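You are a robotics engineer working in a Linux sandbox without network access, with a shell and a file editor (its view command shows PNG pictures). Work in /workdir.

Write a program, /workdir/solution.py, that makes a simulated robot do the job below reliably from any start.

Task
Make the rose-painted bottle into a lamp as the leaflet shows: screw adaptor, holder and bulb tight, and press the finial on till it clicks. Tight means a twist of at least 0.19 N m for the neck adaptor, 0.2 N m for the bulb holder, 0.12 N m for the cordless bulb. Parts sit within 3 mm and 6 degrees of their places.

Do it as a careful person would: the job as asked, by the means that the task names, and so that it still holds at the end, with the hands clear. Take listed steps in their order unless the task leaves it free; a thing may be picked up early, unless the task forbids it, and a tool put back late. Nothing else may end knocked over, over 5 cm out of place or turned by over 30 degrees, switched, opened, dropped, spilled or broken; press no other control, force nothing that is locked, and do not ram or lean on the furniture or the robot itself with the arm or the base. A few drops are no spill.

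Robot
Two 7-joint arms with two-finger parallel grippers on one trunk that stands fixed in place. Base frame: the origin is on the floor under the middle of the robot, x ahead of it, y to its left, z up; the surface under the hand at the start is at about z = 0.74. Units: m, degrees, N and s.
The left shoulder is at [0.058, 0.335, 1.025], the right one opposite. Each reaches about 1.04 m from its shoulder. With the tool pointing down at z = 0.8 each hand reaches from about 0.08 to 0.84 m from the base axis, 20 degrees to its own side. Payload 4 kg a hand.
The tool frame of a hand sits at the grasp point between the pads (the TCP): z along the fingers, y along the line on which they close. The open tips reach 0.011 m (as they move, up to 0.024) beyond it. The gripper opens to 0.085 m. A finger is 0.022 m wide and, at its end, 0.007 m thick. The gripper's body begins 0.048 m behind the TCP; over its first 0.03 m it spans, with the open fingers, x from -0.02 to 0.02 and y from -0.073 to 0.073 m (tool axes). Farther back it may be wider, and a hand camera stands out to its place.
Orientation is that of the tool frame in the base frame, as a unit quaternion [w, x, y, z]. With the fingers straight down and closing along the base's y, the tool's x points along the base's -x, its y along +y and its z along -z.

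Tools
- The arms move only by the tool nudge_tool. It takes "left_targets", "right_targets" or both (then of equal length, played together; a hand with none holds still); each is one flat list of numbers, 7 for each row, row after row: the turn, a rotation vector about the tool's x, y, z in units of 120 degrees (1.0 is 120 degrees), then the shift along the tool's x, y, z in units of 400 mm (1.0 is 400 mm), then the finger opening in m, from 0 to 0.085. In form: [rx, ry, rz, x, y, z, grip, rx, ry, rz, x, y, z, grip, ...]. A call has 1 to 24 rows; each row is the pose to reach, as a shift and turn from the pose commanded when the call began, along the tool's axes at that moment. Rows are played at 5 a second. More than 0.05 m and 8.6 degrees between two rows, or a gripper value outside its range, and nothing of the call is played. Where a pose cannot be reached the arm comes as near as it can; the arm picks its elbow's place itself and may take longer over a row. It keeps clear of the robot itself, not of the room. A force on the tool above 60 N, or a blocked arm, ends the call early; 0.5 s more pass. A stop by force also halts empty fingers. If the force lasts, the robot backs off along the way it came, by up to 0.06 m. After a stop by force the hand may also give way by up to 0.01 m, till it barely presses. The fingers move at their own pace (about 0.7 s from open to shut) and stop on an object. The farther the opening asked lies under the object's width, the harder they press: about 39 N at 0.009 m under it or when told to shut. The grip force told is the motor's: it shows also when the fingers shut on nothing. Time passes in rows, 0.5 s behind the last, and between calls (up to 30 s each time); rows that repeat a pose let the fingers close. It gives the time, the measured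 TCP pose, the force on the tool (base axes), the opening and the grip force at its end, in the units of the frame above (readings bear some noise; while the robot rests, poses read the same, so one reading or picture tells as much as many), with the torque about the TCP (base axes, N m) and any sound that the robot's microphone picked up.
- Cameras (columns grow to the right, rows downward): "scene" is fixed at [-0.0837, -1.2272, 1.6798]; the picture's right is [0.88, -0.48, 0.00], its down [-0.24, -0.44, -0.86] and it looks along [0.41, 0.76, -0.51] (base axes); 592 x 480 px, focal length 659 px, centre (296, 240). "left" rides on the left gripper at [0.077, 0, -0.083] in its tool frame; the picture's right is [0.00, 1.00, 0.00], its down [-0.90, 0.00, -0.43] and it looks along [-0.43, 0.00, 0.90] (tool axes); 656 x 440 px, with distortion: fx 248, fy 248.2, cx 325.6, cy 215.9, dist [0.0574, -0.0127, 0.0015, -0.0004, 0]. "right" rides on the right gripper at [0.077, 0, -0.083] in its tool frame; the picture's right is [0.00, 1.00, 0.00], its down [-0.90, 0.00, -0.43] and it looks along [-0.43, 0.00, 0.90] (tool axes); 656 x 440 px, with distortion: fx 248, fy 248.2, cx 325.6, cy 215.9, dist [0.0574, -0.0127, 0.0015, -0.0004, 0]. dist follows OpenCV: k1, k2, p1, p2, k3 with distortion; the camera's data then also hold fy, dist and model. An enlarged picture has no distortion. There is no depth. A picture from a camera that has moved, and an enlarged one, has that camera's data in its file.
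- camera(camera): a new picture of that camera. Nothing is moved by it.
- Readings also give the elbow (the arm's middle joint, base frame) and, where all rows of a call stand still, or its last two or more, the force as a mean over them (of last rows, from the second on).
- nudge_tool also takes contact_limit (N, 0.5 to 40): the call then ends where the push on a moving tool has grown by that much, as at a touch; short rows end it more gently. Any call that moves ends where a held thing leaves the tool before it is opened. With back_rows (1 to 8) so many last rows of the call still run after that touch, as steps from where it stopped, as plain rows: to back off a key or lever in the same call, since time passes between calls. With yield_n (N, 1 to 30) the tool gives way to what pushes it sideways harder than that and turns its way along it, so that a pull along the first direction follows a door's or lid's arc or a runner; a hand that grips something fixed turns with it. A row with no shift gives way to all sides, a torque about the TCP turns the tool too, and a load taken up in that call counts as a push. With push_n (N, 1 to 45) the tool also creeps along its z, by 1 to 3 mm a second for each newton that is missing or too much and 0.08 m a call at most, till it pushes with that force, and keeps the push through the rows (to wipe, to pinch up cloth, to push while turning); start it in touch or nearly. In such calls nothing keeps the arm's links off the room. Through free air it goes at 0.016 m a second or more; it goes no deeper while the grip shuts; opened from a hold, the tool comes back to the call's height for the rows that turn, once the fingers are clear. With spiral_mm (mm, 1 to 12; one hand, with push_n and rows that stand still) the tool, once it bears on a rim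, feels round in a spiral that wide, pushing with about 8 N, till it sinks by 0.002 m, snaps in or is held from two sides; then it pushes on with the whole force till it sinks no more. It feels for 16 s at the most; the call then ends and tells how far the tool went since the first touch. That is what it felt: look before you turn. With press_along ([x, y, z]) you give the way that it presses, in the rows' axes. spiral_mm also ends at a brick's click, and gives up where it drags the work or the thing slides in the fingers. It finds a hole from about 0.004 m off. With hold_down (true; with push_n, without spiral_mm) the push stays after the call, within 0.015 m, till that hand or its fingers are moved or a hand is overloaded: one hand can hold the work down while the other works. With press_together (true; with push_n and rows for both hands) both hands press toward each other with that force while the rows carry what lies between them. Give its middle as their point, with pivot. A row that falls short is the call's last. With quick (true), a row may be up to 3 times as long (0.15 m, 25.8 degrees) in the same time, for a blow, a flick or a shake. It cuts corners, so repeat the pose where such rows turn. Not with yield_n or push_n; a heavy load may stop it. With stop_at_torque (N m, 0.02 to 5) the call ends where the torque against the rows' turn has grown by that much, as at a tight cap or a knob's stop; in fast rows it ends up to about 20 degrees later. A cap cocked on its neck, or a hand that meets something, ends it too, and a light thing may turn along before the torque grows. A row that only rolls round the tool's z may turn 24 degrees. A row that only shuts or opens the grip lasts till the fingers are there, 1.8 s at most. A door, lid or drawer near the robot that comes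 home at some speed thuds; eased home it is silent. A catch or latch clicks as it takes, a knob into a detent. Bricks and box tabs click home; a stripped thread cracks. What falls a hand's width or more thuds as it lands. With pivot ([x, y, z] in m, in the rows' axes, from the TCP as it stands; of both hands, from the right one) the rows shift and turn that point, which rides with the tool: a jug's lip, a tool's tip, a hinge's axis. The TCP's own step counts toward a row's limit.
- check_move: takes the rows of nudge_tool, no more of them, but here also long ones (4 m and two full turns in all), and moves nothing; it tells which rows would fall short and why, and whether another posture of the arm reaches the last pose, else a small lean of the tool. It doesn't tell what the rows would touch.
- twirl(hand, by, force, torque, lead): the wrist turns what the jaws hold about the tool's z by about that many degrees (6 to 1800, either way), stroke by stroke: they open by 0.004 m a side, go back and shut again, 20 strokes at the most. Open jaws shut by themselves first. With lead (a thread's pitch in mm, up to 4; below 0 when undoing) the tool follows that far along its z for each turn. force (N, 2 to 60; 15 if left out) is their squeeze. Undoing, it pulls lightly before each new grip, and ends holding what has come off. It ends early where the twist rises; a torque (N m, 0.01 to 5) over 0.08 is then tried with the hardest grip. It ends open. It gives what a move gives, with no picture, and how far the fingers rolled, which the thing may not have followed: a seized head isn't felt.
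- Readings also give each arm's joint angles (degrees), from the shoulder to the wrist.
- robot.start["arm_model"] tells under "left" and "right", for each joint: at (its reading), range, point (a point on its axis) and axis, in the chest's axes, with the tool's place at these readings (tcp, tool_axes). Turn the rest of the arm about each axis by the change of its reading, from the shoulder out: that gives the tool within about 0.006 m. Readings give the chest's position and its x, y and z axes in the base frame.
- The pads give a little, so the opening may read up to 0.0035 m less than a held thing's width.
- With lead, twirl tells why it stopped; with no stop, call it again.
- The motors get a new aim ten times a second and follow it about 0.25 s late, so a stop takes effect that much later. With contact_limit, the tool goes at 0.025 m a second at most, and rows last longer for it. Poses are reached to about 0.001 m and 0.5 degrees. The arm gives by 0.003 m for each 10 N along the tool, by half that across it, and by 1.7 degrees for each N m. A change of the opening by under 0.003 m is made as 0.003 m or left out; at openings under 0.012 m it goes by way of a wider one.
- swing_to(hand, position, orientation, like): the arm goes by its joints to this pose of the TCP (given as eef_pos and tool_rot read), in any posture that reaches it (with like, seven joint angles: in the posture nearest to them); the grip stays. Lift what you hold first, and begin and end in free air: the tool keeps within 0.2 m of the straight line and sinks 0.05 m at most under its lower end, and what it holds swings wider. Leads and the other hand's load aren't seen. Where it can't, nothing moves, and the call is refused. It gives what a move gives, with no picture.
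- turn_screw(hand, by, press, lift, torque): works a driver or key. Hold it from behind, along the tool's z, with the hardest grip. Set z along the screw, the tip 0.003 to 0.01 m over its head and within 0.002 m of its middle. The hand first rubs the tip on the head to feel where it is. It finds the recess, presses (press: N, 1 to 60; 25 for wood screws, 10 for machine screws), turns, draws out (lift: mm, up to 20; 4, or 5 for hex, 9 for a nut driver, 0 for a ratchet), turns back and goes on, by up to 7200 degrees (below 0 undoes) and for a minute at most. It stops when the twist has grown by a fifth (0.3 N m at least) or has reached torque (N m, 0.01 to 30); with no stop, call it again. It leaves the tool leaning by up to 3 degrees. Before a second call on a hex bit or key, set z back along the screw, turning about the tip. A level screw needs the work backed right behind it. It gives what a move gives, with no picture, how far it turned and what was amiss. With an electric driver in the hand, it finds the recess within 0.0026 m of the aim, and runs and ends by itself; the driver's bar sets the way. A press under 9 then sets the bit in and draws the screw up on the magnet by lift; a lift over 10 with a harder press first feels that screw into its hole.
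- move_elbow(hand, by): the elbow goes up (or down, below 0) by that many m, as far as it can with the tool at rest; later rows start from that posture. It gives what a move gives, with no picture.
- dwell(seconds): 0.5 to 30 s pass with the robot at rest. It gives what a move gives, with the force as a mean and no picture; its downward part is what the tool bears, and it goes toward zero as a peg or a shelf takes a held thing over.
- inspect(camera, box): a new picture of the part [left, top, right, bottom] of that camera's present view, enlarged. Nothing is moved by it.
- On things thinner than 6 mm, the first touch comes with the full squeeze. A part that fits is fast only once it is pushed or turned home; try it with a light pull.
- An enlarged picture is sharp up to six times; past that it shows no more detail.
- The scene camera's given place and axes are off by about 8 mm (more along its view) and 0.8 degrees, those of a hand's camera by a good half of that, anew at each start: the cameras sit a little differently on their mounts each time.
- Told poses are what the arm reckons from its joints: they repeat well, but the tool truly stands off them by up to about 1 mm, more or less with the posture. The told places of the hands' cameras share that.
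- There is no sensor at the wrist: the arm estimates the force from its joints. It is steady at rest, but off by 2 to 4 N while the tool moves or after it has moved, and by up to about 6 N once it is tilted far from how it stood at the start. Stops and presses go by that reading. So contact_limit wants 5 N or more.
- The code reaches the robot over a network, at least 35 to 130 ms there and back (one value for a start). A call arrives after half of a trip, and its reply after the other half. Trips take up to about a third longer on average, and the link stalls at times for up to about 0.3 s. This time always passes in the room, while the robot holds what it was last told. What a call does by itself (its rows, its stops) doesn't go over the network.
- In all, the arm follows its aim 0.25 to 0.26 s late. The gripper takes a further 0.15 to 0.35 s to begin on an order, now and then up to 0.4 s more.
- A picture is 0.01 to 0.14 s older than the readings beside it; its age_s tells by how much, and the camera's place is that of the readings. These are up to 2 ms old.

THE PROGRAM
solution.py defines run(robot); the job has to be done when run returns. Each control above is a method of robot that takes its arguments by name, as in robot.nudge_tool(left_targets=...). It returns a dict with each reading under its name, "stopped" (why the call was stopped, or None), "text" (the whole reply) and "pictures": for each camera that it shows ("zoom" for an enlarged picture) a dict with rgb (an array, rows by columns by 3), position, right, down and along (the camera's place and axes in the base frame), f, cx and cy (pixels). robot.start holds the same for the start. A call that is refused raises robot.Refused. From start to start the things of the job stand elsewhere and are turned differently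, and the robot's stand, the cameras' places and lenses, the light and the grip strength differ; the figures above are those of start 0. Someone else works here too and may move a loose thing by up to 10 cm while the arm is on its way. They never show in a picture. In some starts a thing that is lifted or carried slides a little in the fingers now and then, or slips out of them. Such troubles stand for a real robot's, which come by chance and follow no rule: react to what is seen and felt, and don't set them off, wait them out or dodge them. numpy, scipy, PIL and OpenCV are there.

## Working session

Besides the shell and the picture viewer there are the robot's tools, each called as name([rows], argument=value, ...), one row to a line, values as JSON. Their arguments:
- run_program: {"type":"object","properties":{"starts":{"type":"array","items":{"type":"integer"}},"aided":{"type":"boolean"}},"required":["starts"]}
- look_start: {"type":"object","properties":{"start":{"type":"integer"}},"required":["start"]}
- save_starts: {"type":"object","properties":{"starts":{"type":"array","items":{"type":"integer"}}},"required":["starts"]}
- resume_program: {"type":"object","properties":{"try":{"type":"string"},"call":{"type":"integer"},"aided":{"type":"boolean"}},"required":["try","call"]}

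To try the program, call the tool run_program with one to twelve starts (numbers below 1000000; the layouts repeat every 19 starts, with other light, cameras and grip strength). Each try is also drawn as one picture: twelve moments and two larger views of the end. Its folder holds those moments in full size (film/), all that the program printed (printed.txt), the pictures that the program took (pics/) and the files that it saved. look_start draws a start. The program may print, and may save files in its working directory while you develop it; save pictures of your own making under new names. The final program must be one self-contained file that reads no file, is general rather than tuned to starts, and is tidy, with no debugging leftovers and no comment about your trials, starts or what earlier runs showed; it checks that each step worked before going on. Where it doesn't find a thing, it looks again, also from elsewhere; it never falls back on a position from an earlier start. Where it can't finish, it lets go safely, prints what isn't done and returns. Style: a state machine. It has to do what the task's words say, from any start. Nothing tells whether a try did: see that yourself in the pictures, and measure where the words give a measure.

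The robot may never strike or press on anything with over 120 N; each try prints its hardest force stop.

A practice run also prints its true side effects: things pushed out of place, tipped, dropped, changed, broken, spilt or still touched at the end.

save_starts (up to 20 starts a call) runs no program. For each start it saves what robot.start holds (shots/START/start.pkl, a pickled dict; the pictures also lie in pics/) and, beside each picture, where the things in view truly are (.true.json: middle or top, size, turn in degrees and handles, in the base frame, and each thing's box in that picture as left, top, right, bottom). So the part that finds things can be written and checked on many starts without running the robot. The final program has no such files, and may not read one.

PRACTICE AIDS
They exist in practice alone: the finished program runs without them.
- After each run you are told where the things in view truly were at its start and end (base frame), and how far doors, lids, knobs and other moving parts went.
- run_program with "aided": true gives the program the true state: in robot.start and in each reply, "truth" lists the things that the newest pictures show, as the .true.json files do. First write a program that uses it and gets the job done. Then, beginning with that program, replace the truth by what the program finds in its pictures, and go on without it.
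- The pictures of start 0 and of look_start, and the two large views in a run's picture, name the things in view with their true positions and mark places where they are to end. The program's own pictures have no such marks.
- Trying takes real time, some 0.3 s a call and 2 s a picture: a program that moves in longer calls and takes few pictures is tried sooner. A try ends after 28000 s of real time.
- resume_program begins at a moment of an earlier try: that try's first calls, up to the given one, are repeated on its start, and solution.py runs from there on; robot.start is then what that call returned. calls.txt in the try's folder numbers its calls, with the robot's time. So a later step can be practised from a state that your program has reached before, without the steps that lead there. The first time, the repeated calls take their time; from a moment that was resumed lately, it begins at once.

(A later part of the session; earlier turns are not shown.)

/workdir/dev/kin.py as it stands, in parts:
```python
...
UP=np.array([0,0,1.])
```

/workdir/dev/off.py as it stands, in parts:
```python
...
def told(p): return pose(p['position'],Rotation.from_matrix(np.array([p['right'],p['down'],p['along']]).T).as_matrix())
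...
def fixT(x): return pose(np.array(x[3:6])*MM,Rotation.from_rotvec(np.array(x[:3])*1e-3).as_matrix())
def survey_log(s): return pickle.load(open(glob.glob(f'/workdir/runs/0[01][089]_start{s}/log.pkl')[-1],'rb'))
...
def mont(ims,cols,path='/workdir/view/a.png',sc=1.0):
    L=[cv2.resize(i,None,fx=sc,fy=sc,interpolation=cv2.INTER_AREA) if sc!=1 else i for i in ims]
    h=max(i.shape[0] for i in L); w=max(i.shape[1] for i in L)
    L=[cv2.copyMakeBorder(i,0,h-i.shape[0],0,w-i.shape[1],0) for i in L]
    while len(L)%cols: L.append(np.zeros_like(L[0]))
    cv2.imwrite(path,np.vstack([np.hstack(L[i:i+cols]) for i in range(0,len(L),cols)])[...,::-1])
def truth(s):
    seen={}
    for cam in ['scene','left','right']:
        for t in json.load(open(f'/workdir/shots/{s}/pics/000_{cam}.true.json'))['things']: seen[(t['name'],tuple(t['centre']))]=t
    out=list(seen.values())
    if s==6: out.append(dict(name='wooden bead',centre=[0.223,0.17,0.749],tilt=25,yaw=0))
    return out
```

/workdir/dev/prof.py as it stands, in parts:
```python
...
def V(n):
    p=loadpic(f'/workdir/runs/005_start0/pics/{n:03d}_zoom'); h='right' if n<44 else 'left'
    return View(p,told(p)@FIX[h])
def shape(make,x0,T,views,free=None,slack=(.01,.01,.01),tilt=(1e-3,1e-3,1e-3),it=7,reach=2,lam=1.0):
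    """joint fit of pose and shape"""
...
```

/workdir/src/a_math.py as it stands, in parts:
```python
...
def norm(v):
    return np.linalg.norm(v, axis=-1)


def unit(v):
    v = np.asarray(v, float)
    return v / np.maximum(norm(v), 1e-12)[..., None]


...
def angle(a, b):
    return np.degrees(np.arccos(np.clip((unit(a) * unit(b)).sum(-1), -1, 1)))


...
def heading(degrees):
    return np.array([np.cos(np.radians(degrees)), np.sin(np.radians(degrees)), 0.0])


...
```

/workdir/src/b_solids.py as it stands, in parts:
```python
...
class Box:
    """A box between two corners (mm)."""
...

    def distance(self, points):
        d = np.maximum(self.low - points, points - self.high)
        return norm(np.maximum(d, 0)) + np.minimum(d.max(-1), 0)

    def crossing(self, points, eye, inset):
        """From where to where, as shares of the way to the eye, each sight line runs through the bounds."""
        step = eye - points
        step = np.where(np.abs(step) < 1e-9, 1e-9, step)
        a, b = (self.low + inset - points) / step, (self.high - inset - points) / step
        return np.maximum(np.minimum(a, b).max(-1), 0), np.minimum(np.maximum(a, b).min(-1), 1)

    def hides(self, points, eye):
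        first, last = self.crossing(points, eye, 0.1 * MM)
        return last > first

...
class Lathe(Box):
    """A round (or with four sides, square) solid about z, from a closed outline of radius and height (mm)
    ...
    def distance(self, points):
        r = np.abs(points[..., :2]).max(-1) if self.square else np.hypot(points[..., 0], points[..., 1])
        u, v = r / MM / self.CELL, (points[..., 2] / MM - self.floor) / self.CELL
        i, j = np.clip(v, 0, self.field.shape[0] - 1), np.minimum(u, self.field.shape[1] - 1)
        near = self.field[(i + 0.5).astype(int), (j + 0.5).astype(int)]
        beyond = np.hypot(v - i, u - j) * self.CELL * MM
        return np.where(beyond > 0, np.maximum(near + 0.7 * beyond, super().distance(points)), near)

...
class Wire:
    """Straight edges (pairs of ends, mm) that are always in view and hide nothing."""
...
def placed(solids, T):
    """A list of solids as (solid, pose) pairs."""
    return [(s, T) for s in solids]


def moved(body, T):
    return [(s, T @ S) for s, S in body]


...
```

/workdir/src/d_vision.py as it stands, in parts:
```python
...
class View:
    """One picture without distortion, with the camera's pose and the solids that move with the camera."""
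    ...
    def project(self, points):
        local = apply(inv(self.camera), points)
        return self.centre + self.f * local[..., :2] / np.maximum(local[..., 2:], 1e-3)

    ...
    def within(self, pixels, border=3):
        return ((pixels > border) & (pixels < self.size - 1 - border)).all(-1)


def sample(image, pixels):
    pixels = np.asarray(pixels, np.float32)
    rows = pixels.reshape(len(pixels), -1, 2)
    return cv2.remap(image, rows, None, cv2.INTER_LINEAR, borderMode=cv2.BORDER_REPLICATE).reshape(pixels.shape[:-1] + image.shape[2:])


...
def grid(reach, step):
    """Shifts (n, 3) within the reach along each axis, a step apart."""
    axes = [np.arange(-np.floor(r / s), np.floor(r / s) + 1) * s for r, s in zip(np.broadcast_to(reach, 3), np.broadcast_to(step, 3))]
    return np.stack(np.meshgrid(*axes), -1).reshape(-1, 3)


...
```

View /workdir/view/b.png

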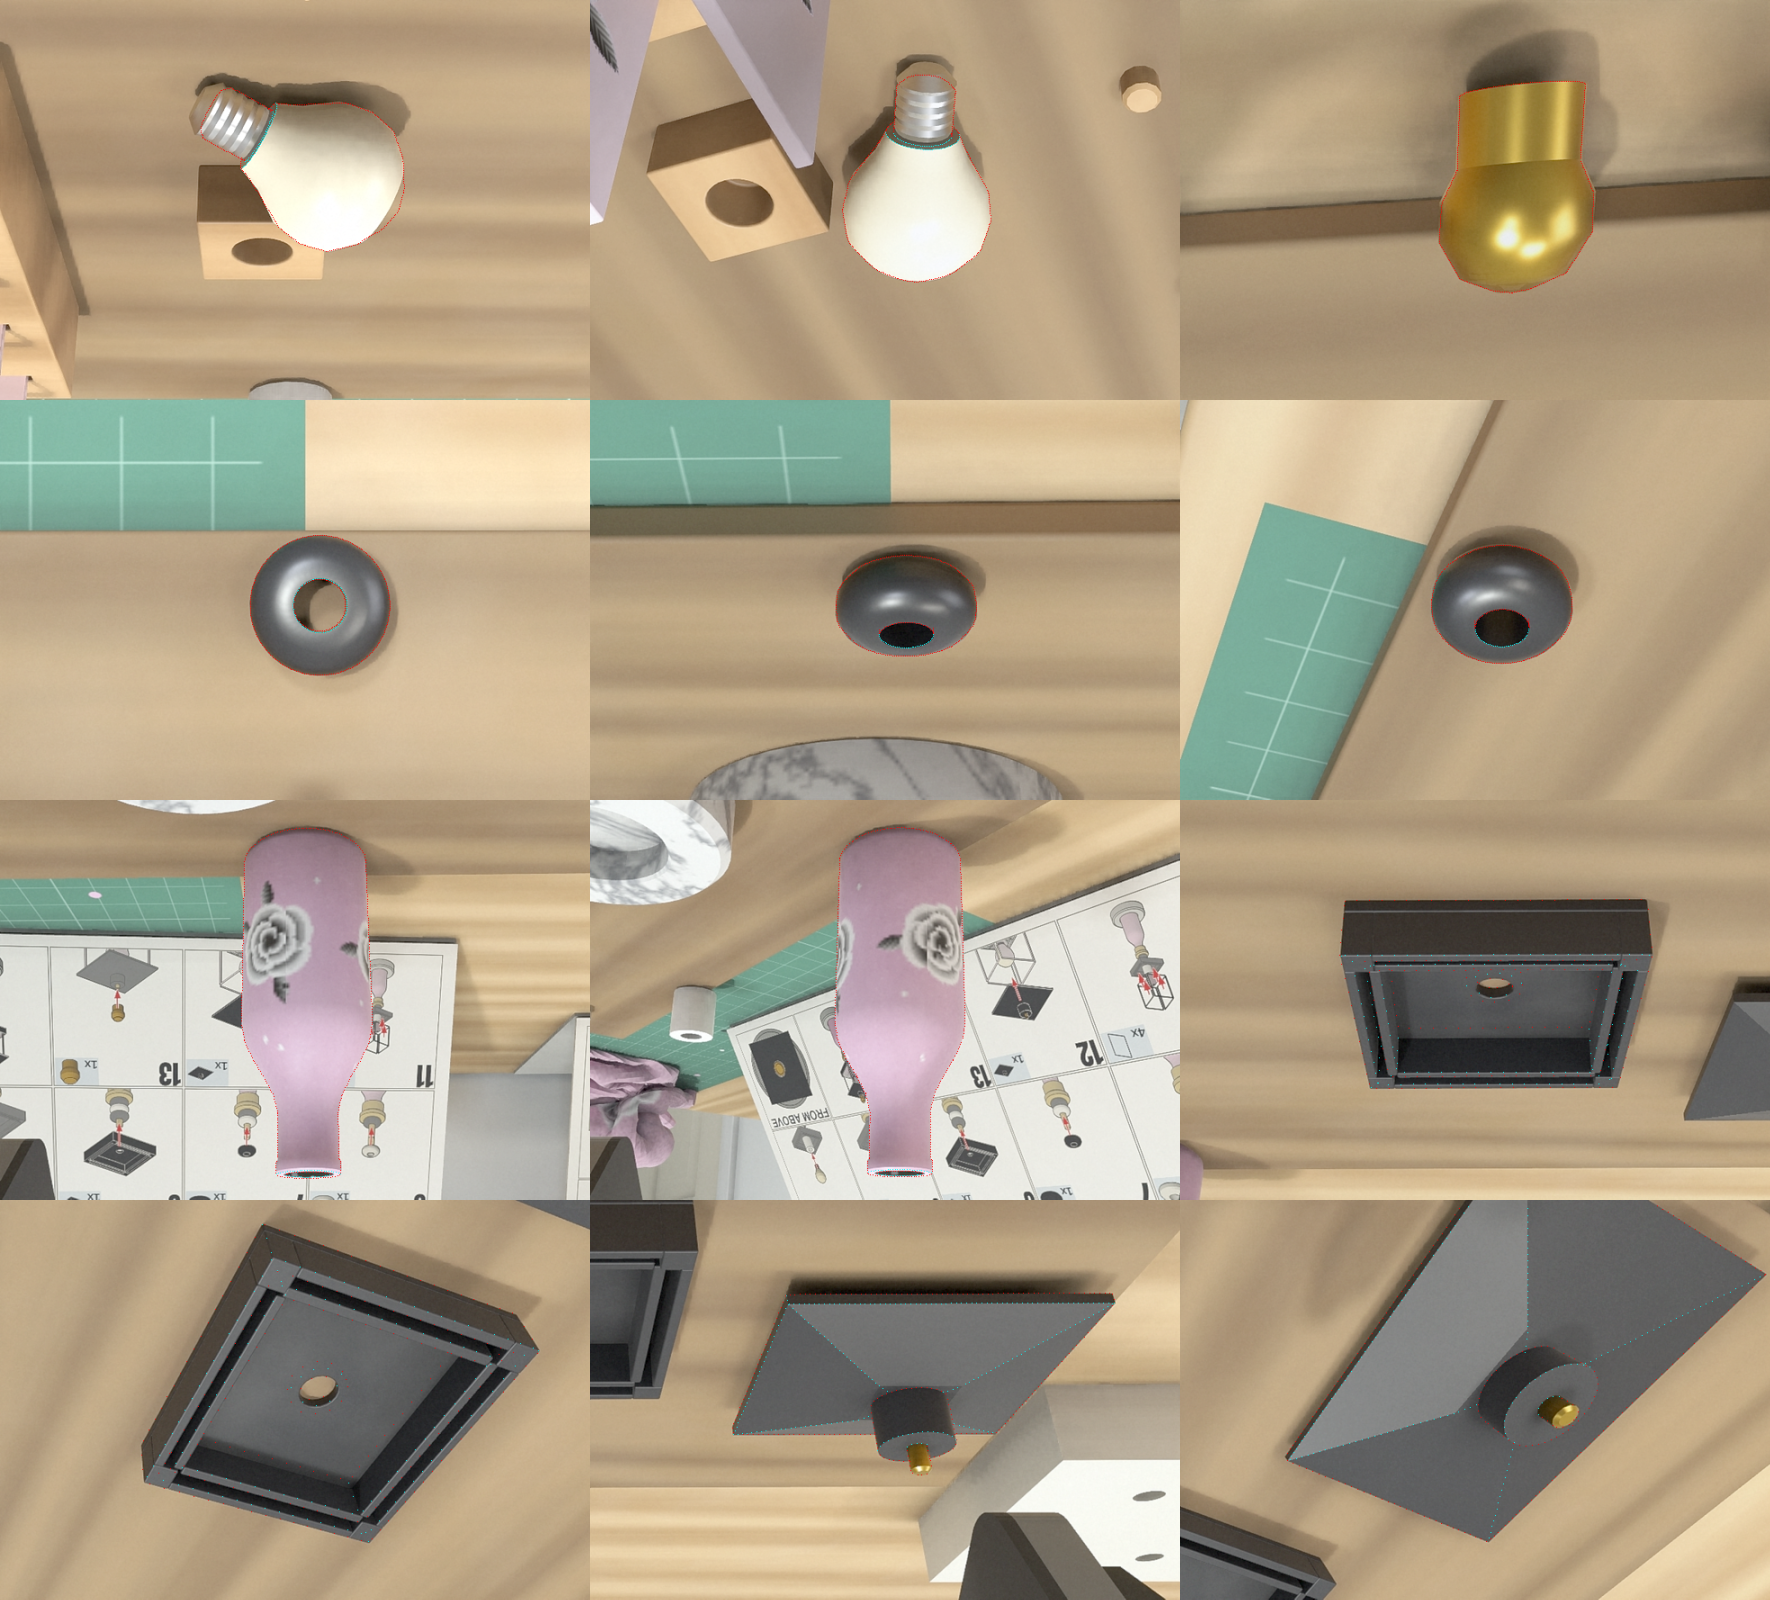

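```bash
cd /workdir && cat >> dev/off.py <<'EOF'
def plane(view,origin,ex,ey,ur,vr,ppm,gridmm=10,gamma=0.8):
    u=np.arange(ur[0],ur[1],1/ppm); v=np.arange(vr[1],vr[0],-1/ppm)
    P=np.array(origin)+u[None,:,None]*MM*np.array(ex)+v[:,None,None]*MM*np.array(ey)
    px=view.project(P); im=sample(view.rgb,px)*view.within(px)[...,None]; im=(255*(im/255.)**gamma).astype(np.uint8)
    for a in np.arange(np.ceil(ur[0]/gridmm)*gridmm,ur[1],gridmm):
        x=int(round((a-ur[0])*ppm)); im[::4,x:x+1]=(0,0,255); cv2.putText(im,str(int(a)),(x+1,10),0,0.33,(255,0,0),1)
    for a in np.arange(np.ceil(vr[0]/gridmm)*gridmm,vr[1],gridmm):
        y=int(round((vr[1]-a)*ppm)); im[y:y+1,::4]=(0,0,255); cv2.putText(im,str(int(a)),(0,y-1),0,0.33,(255,0,0),1)
    return im
def survey_views(s):
    X=pickle.load(open('/workdir/dev/mounts.pkl','rb'))[1]
    return [View(l['pic'],told(l['pic'])@fixT(X[2*s+(l['hand']=='left')])) for l in survey_log(s) if l['tag']=='survey']
EOF
cat > dev/p5.py <<'EOF'
exec(open('/workdir/dev/prof.py').read())
o=np.array([0.5355,-0.1747,0.7552]); a=unit([0.3991,0.864,0.3069]); ims=[]
for n in (8,21,36):
    v=V(n); side=unit(np.cross(a,v.camera[:3,3]-o-a*.025)); print(angle(a,v.camera[:3,3]-o))
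    ims.append(plane(v,o,side,a,(-22,22),(-6,54),9,5))
ims.append(plane(V(14),(0.585,-0.265,0.778),X,Y,(-90,90),(-60,180),2.25,20))
ims.append(plane(V(8),(0.585,-0.265,0.767),X,Y,(-90,30),(60,160),3.3,10))
mont(ims,5)
S=survey_views(0)
mont([plane(S[k],(0.585,0.045,0.749),Y,X,(-450,450),(-200,260),1.0,50) for k in (0,1,5,6)],2,'view/b.png')
EOF
python dev/p5.py
```

```text
67.80027041985386
96.89190402432533
112.20498996592093
```

View /workdir/view/a.png

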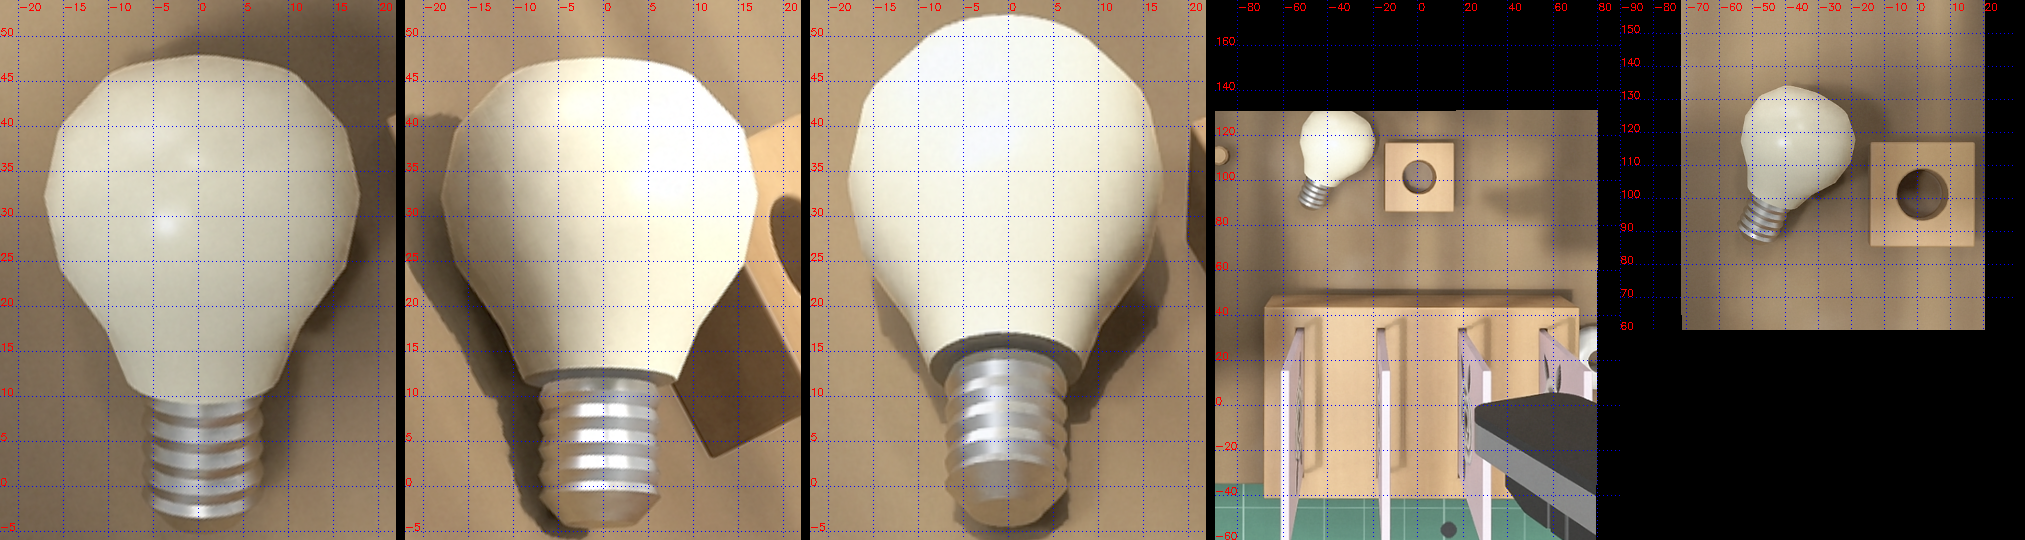

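View /workdir/view/b.png

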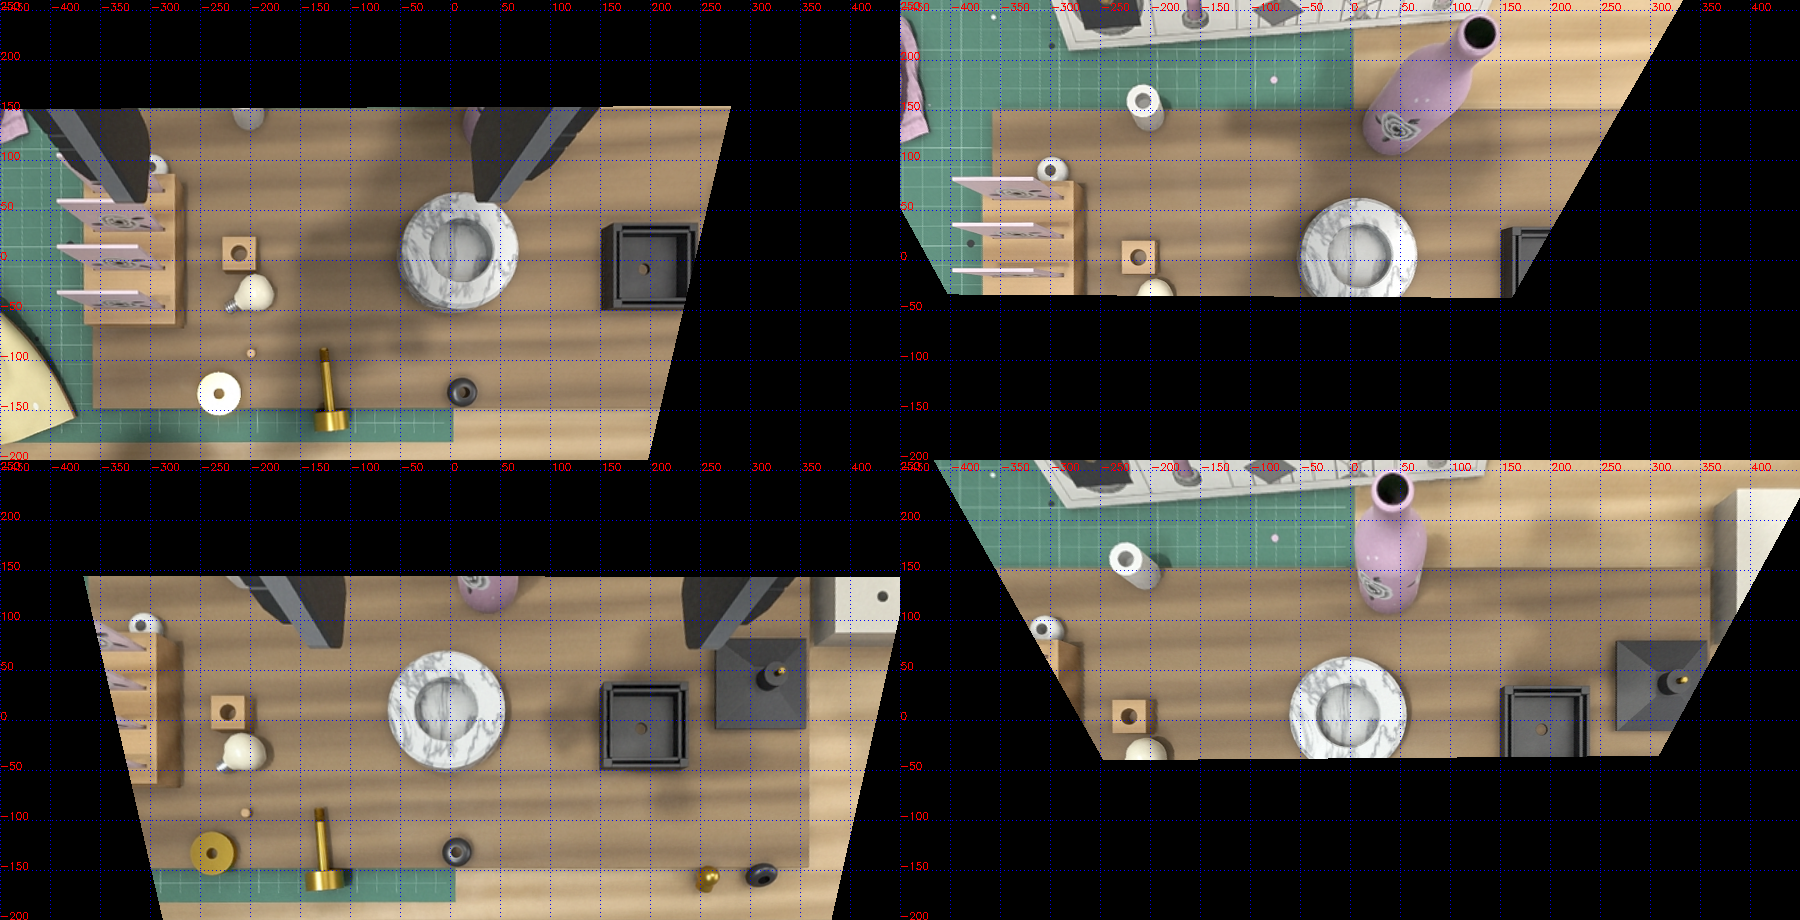

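```bash
cd /workdir
cat > src/c_parts.py <<'EOF'
# ---------------------------------------------------------------- the kit and the hand

def circle(radius, z):
    points = [radius * heading(a) + z * UP for a in range(0, 361, 15)]
    return Wire(list(zip(points, points[1:])))


class Kind:
    """A kind of part: its solids (z is up in the lamp, 0 its underside), colour and symmetry."""

    def __init__(self, name, colour, solids, sides=0):
        self.name, self.colour, self.sides = name, colour, sides
        self.body = placed(solids, np.eye(4))
        self.solids = [s for s in solids if isinstance(s, Box)]
        self.height = max(s.high[2] for s in self.solids)
        self.radius = max(s.high[0] for s in self.solids)
        self.middle = UP * self.height / 2
        self.skin = np.concatenate([s.skin() for s in self.solids])

    def at(self, T):
        return moved(self.body, T)


BEAD = [(5.5, 0), (8.5, 0), (12.3, 1.5), (14.25, 4), (14.5, 6.5), (14.25, 9), (12.3, 11.5), (8.5, 13), (5.5, 13)]
FOOT = Kind('foot', 'white', [Lathe([(0, 0), (55, 0), (55, 24), (51, 28), (31.7, 28), (29.7, 26), (29.7, 12), (0, 12)], 64)])
BOTTLE = Kind('bottle', 'pink', [Lathe([
    (0, 0), (26.5, 0), (29, 2.7), (29, 84), (27.7, 92), (23.9, 100), (19, 108), (14.9, 116), (12.9, 124), (12.8, 144),
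    (13.4, 145), (13.4, 150), (9.5, 150), (9.5, 130), (0, 130)])])
ADAPTOR = Kind('neck adaptor', 'brass', [Lathe([
    (0, 14), (14.2, 14), (14.2, 0.7), (14.9, 0), (17.5, 0), (17.5, 17), (4.85, 17), (4.8, 79), (3.8, 80), (0, 80)])])
DISH = Kind('dish', 'brass', [Lathe([(5.5, 0), (9, 0), (21, 1.5), (21, 8.5), (5.5, 8.5)])])
BLACK_BEAD = Kind('black bead', 'black', [Lathe(BEAD)])
WHITE_BEAD = Kind('white bead', 'white', [Lathe(BEAD)])
BASE = Kind('shade base', 'black', [circle(5.55, 3.6), Lathe([
    (0, 0), (41, 0), (41, 17.6), (38, 17.6), (38, 3.5), (34.35, 3.5), (34.35, 16.4), (31.5, 16.4), (31.5, 3.5), (0, 3.5)], 4)], 4)
HOLDER = Kind('bulb holder', 'white', [Lathe([(0, 10), (5.2, 10), (5.2, 0), (15, 0), (15, 34), (7.5, 34), (7.5, 22), (0, 22)])])
BULB = Kind('bulb', 'white', [Lathe([
    (0, 0), (4, 0), (6.6, 2.5), (6.6, 15), (8.3, 15), (10.4, 20.5), (15.6, 28), (17.5, 35.3), (15.7, 42.5), (10.3, 48.6), (0, 50)])])
PANEL = Kind('panel', 'pink', [Box((-32, -1.5, 0), (32, 1.5, 88))], 2)
ROOF = Kind('roof', 'black', [Lathe([(0, 0), (33, 0), (33, 7), (44, 7), (44, 10), (12, 19.2), (0, 19.2)], 4),
                              Lathe([(0, 19), (11, 19), (11, 33), (2.9, 33), (2.9, 40.2), (2.1, 41), (0, 41)])], 4)
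FINIAL = Kind('finial', 'brass', [Lathe([
    (0, 8), (3, 8), (3, 0), (7.9, 0), (7.9, 9), (9.8, 13.2), (10, 18), (7, 23), (2.5, 24.9), (0, 25.2)])])

EOF
python - <<'EOF'
s=open('/workdir/src/b_solids.py').read()
s=s.replace('''    def crossing(self''','''    def skin(self):
        """Points on the surface."""
        return np.array(list(itertools.product(*(np.linspace(a, b, 2 + int((b - a) / 0.016)) for a, b in zip(self.low, self.high)))))

    def crossing(self''',1)
s=s.replace('''    def hides(self, points, eye):
        first, last = self.crossing(points, eye, 0.0)''','''    def skin(self):
        rings = self.corners[:, ::self.corners.shape[1] // (4 if self.square else 10)]
        if self.square:
            rings = np.concatenate([rings + share * (np.roll(rings, 1, 1) - rings) for share in (0, 0.25, 0.5, 0.75)], 1)
        steps = [np.linspace(a, b, 1 + int(norm(b - a).max() / 0.012), endpoint=False) for a, b in zip(rings, np.roll(rings, -1, 0))]
        return np.unique(np.concatenate(steps).reshape(-1, 3).round(5), axis=0)

    def hides(self, points, eye):
        first, last = self.crossing(points, eye, 0.0)''',1)
s=s.replace('''    def hides(self, points, eye):
        return np.zeros(len(points), bool)
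''','''    def distance(self, points):
        return np.ones(points.shape[:-1])

    def hides(self, points, eye):
        return np.zeros(len(points), bool)
''')
open('/workdir/src/b_solids.py','w').write(s)
EOF
cat > dev/col.py <<'EOF'
exec(open('/workdir/dev/off.py').read())
import colorsys
D={}
for s in range(19):
    S=survey_views(s); T=truth(s); c=np.mean([t['centre'] for t in T if 'panel' in t['name']],0)+[0,.31,0]; c[2]=.749
    for hand in (0,1):
        refs=[]
        for v in S[5*hand:5*hand+5]:
            im=cv2.GaussianBlur(v.rgb.astype(np.float32),(0,0),1.0); v.im=im
            P=c+grid((.14,.34,0),.01); px=v.project(P); ok=v.within(px)
            v.ref=np.median(sample(im,px[ok]),0) if ok.sum()>100 else None
            if v.ref is not None: refs.append(v.ref)
        ch=np.median([r/r[1] for r in refs],0)
        if hand==0: print(s,np.round(ch,2),np.round([r[1] for r in refs]))
        for v in S[5*hand:5*hand+5]:
            if v.ref is None: continue
            def add(name,P):
                px=v.project(np.array(P)); ok=v.within(px)&(px[:,1]<340)
                if ok.any():
                    col=sample(v.im,px[ok])+4; D.setdefault(name,[]).extend(np.c_[np.log(col[:,0]/col[:,1]/ch[0]),np.log(col[:,2]/col[:,1]/ch[2]),np.log(col[:,1]/v.ref[1])])
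            add('board',c+grid((.14,.25,0),.05)); add('table',c+[-.18,.2,-.009]+grid((0,.15,0),.03)); add('mat',c+[.17,-.2,-.009]+grid((0,.15,0),.03)); add('rack',c+[0,-.31+.037,.029]+grid((.06,0,0),.02))
            for t in T:
                p=np.array(t['centre']); n=t['name'].split()[-1]
                ring=lambda r,dz:[p+r*heading(a)+dz*UP for a in range(0,360,60)]
                if n=='bead':
                    q=sample(v.im,v.project(np.array(ring(.009,.006)))); n='wbead' if np.median(q)>v.ref.mean() else 'bbead'
                add(n,{'foot':ring(.042,.014),'bottle':ring(.015,0),'dish':ring(.013,.004),'wbead':ring(.009,.006),'bbead':ring(.009,.006),'base':ring(.02,0),'roof':ring(.025,0),'holder':ring(.011,.01),'bulb':ring(.005,.003),'finial':ring(.003,0),'adaptor':ring(.001,0),'panel':ring(.001,.03)}.get(n,ring(.01,0)))
im=np.full((700,1400,3),255,np.uint8)
for k,(n,d) in enumerate(D.items()):
    d=np.array(d); print(n.ljust(8),len(d),np.percentile(d,[5,50,95],axis=0).T.round(2).tolist())
    col={'board':(120,70,30),'table':(230,170,100),'mat':(0,150,80),'rack':(255,120,0),'foot':(150,150,150),'bottle':(255,0,200),'panel':(255,150,255),'dish':(200,200,0),'adaptor':(150,150,0),'finial':(255,220,0),'wbead':(0,200,255),'holder':(0,120,255),'bulb':(255,0,0)}.get(n,(0,0,0))
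    for u,v,l in d[::max(1,len(d)//700)]:
        cv2.circle(im,(int(450+u*600),int(200-v*280)),1,col,-1); cv2.circle(im,(int(1100+l*200),int(200-v*280)),1,col,-1)
mont([im],1)
EOF
python dev/col.py
```

```text
0 [1.23 1.   0.75] [103. 115. 124. 135. 101.]
1 [1.32 1.   0.69] [122. 109. 109. 111. 115.]
2 [1.25 1.   0.74] [101. 113. 112. 139. 128.]
3 [1.26 1.   0.75] [ 93.  93. 110. 105.  96.]
4 [1.25 1.   0.72] [127. 123. 132. 134. 122.]
5 [1.26 1.   0.73] [97. 91. 84.]
6 [1.25 1.   0.73] [123. 111. 100.]
7 [1.24 1.   0.73] [105. 102.  95.]
8 [1.25 1.   0.73] [ 99. 125. 127. 149. 133.]
9 [1.26 1.   0.73] [113. 110. 123. 127. 115.]
10 [1.28 1.   0.72] [109. 101.  99. 123. 112.]
11 [1.26 1.   0.73] [117. 109. 115. 109.]
12 [1.21 1.   0.72] [120.  92. 104.  99. 101.]
13 [1.26 1.   0.71] [106. 117. 128. 140. 119.]
14 [1.53 1.   0.66] [125.  96.  87. 108. 109.]
15 [1.23 1.   0.72] [132. 139. 123.]
16 [1.29 1.   0.73] [ 99.  99. 100. 120. 101.]
17 [1.28 1.   0.72] [104.  86.  88.  94.  95.]
18 [1.29 1.   0.7 ] [118. 108. 126. 121. 115.]
board    4056 [[-0.22, -0.01, 0.01], [-0.03, 0.01, 0.3], [-0.44, 0.05, 0.61]]
table    595 [[-0.15, -0.05, -0.02], [-0.03, 0.01, 0.06], [0.03, 0.43, 0.52]]
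rack     499 [[-0.06, 0.01, 0.06], [-0.1, -0.02, 0.23], [-0.08, 0.33, 0.51]]
foot     418 [[-0.25, -0.22, -0.21], [0.27, 0.3, 0.33], [0.43, 0.71, 0.86]]
dish     449 [[-0.23, 0.03, 0.06], [-0.88, -0.78, 0.15], [-0.25, 0.15, 0.87]]
bbead    771 [[-0.23, -0.2, -0.09], [0.15, 0.29, 0.33], [-0.9, -0.46, 0.02]]
base     393 [[-0.23, -0.2, -0.19], [0.27, 0.29, 0.32], [-0.61, -0.33, -0.11]]
panel    1476 [[-0.19, -0.09, -0.02], [0.19, 0.31, 0.34], [0.05, 0.32, 0.69]]
adaptor  410 [[-0.16, 0.0, 0.11], [-0.89, -0.62, -0.02], [-0.38, 0.2, 0.62]]
bulb     393 [[-0.23, -0.18, -0.16], [0.13, 0.16, 0.23], [0.38, 0.67, 0.8]]
mat      714 [[-0.68, -0.66, -0.29], [0.04, 0.13, 0.15], [-0.3, 0.1, 0.21]]
bottle   325 [[-0.16, 0.01, 0.05], [0.31, 0.43, 0.46], [-0.35, 0.31, 0.5]]
wbead    421 [[-0.26, -0.21, -0.19], [0.23, 0.28, 0.32], [0.18, 0.7, 0.86]]
holder   388 [[-0.25, -0.22, -0.18], [0.23, 0.28, 0.32], [0.3, 0.72, 0.87]]
finial   426 [[-0.16, -0.03, 0.08], [-0.98, -0.54, -0.11], [-0.24, 0.34, 0.67]]
roof     380 [[-0.22, -0.2, -0.19], [0.25, 0.3, 0.32], [-0.67, -0.4, -0.14]]
```

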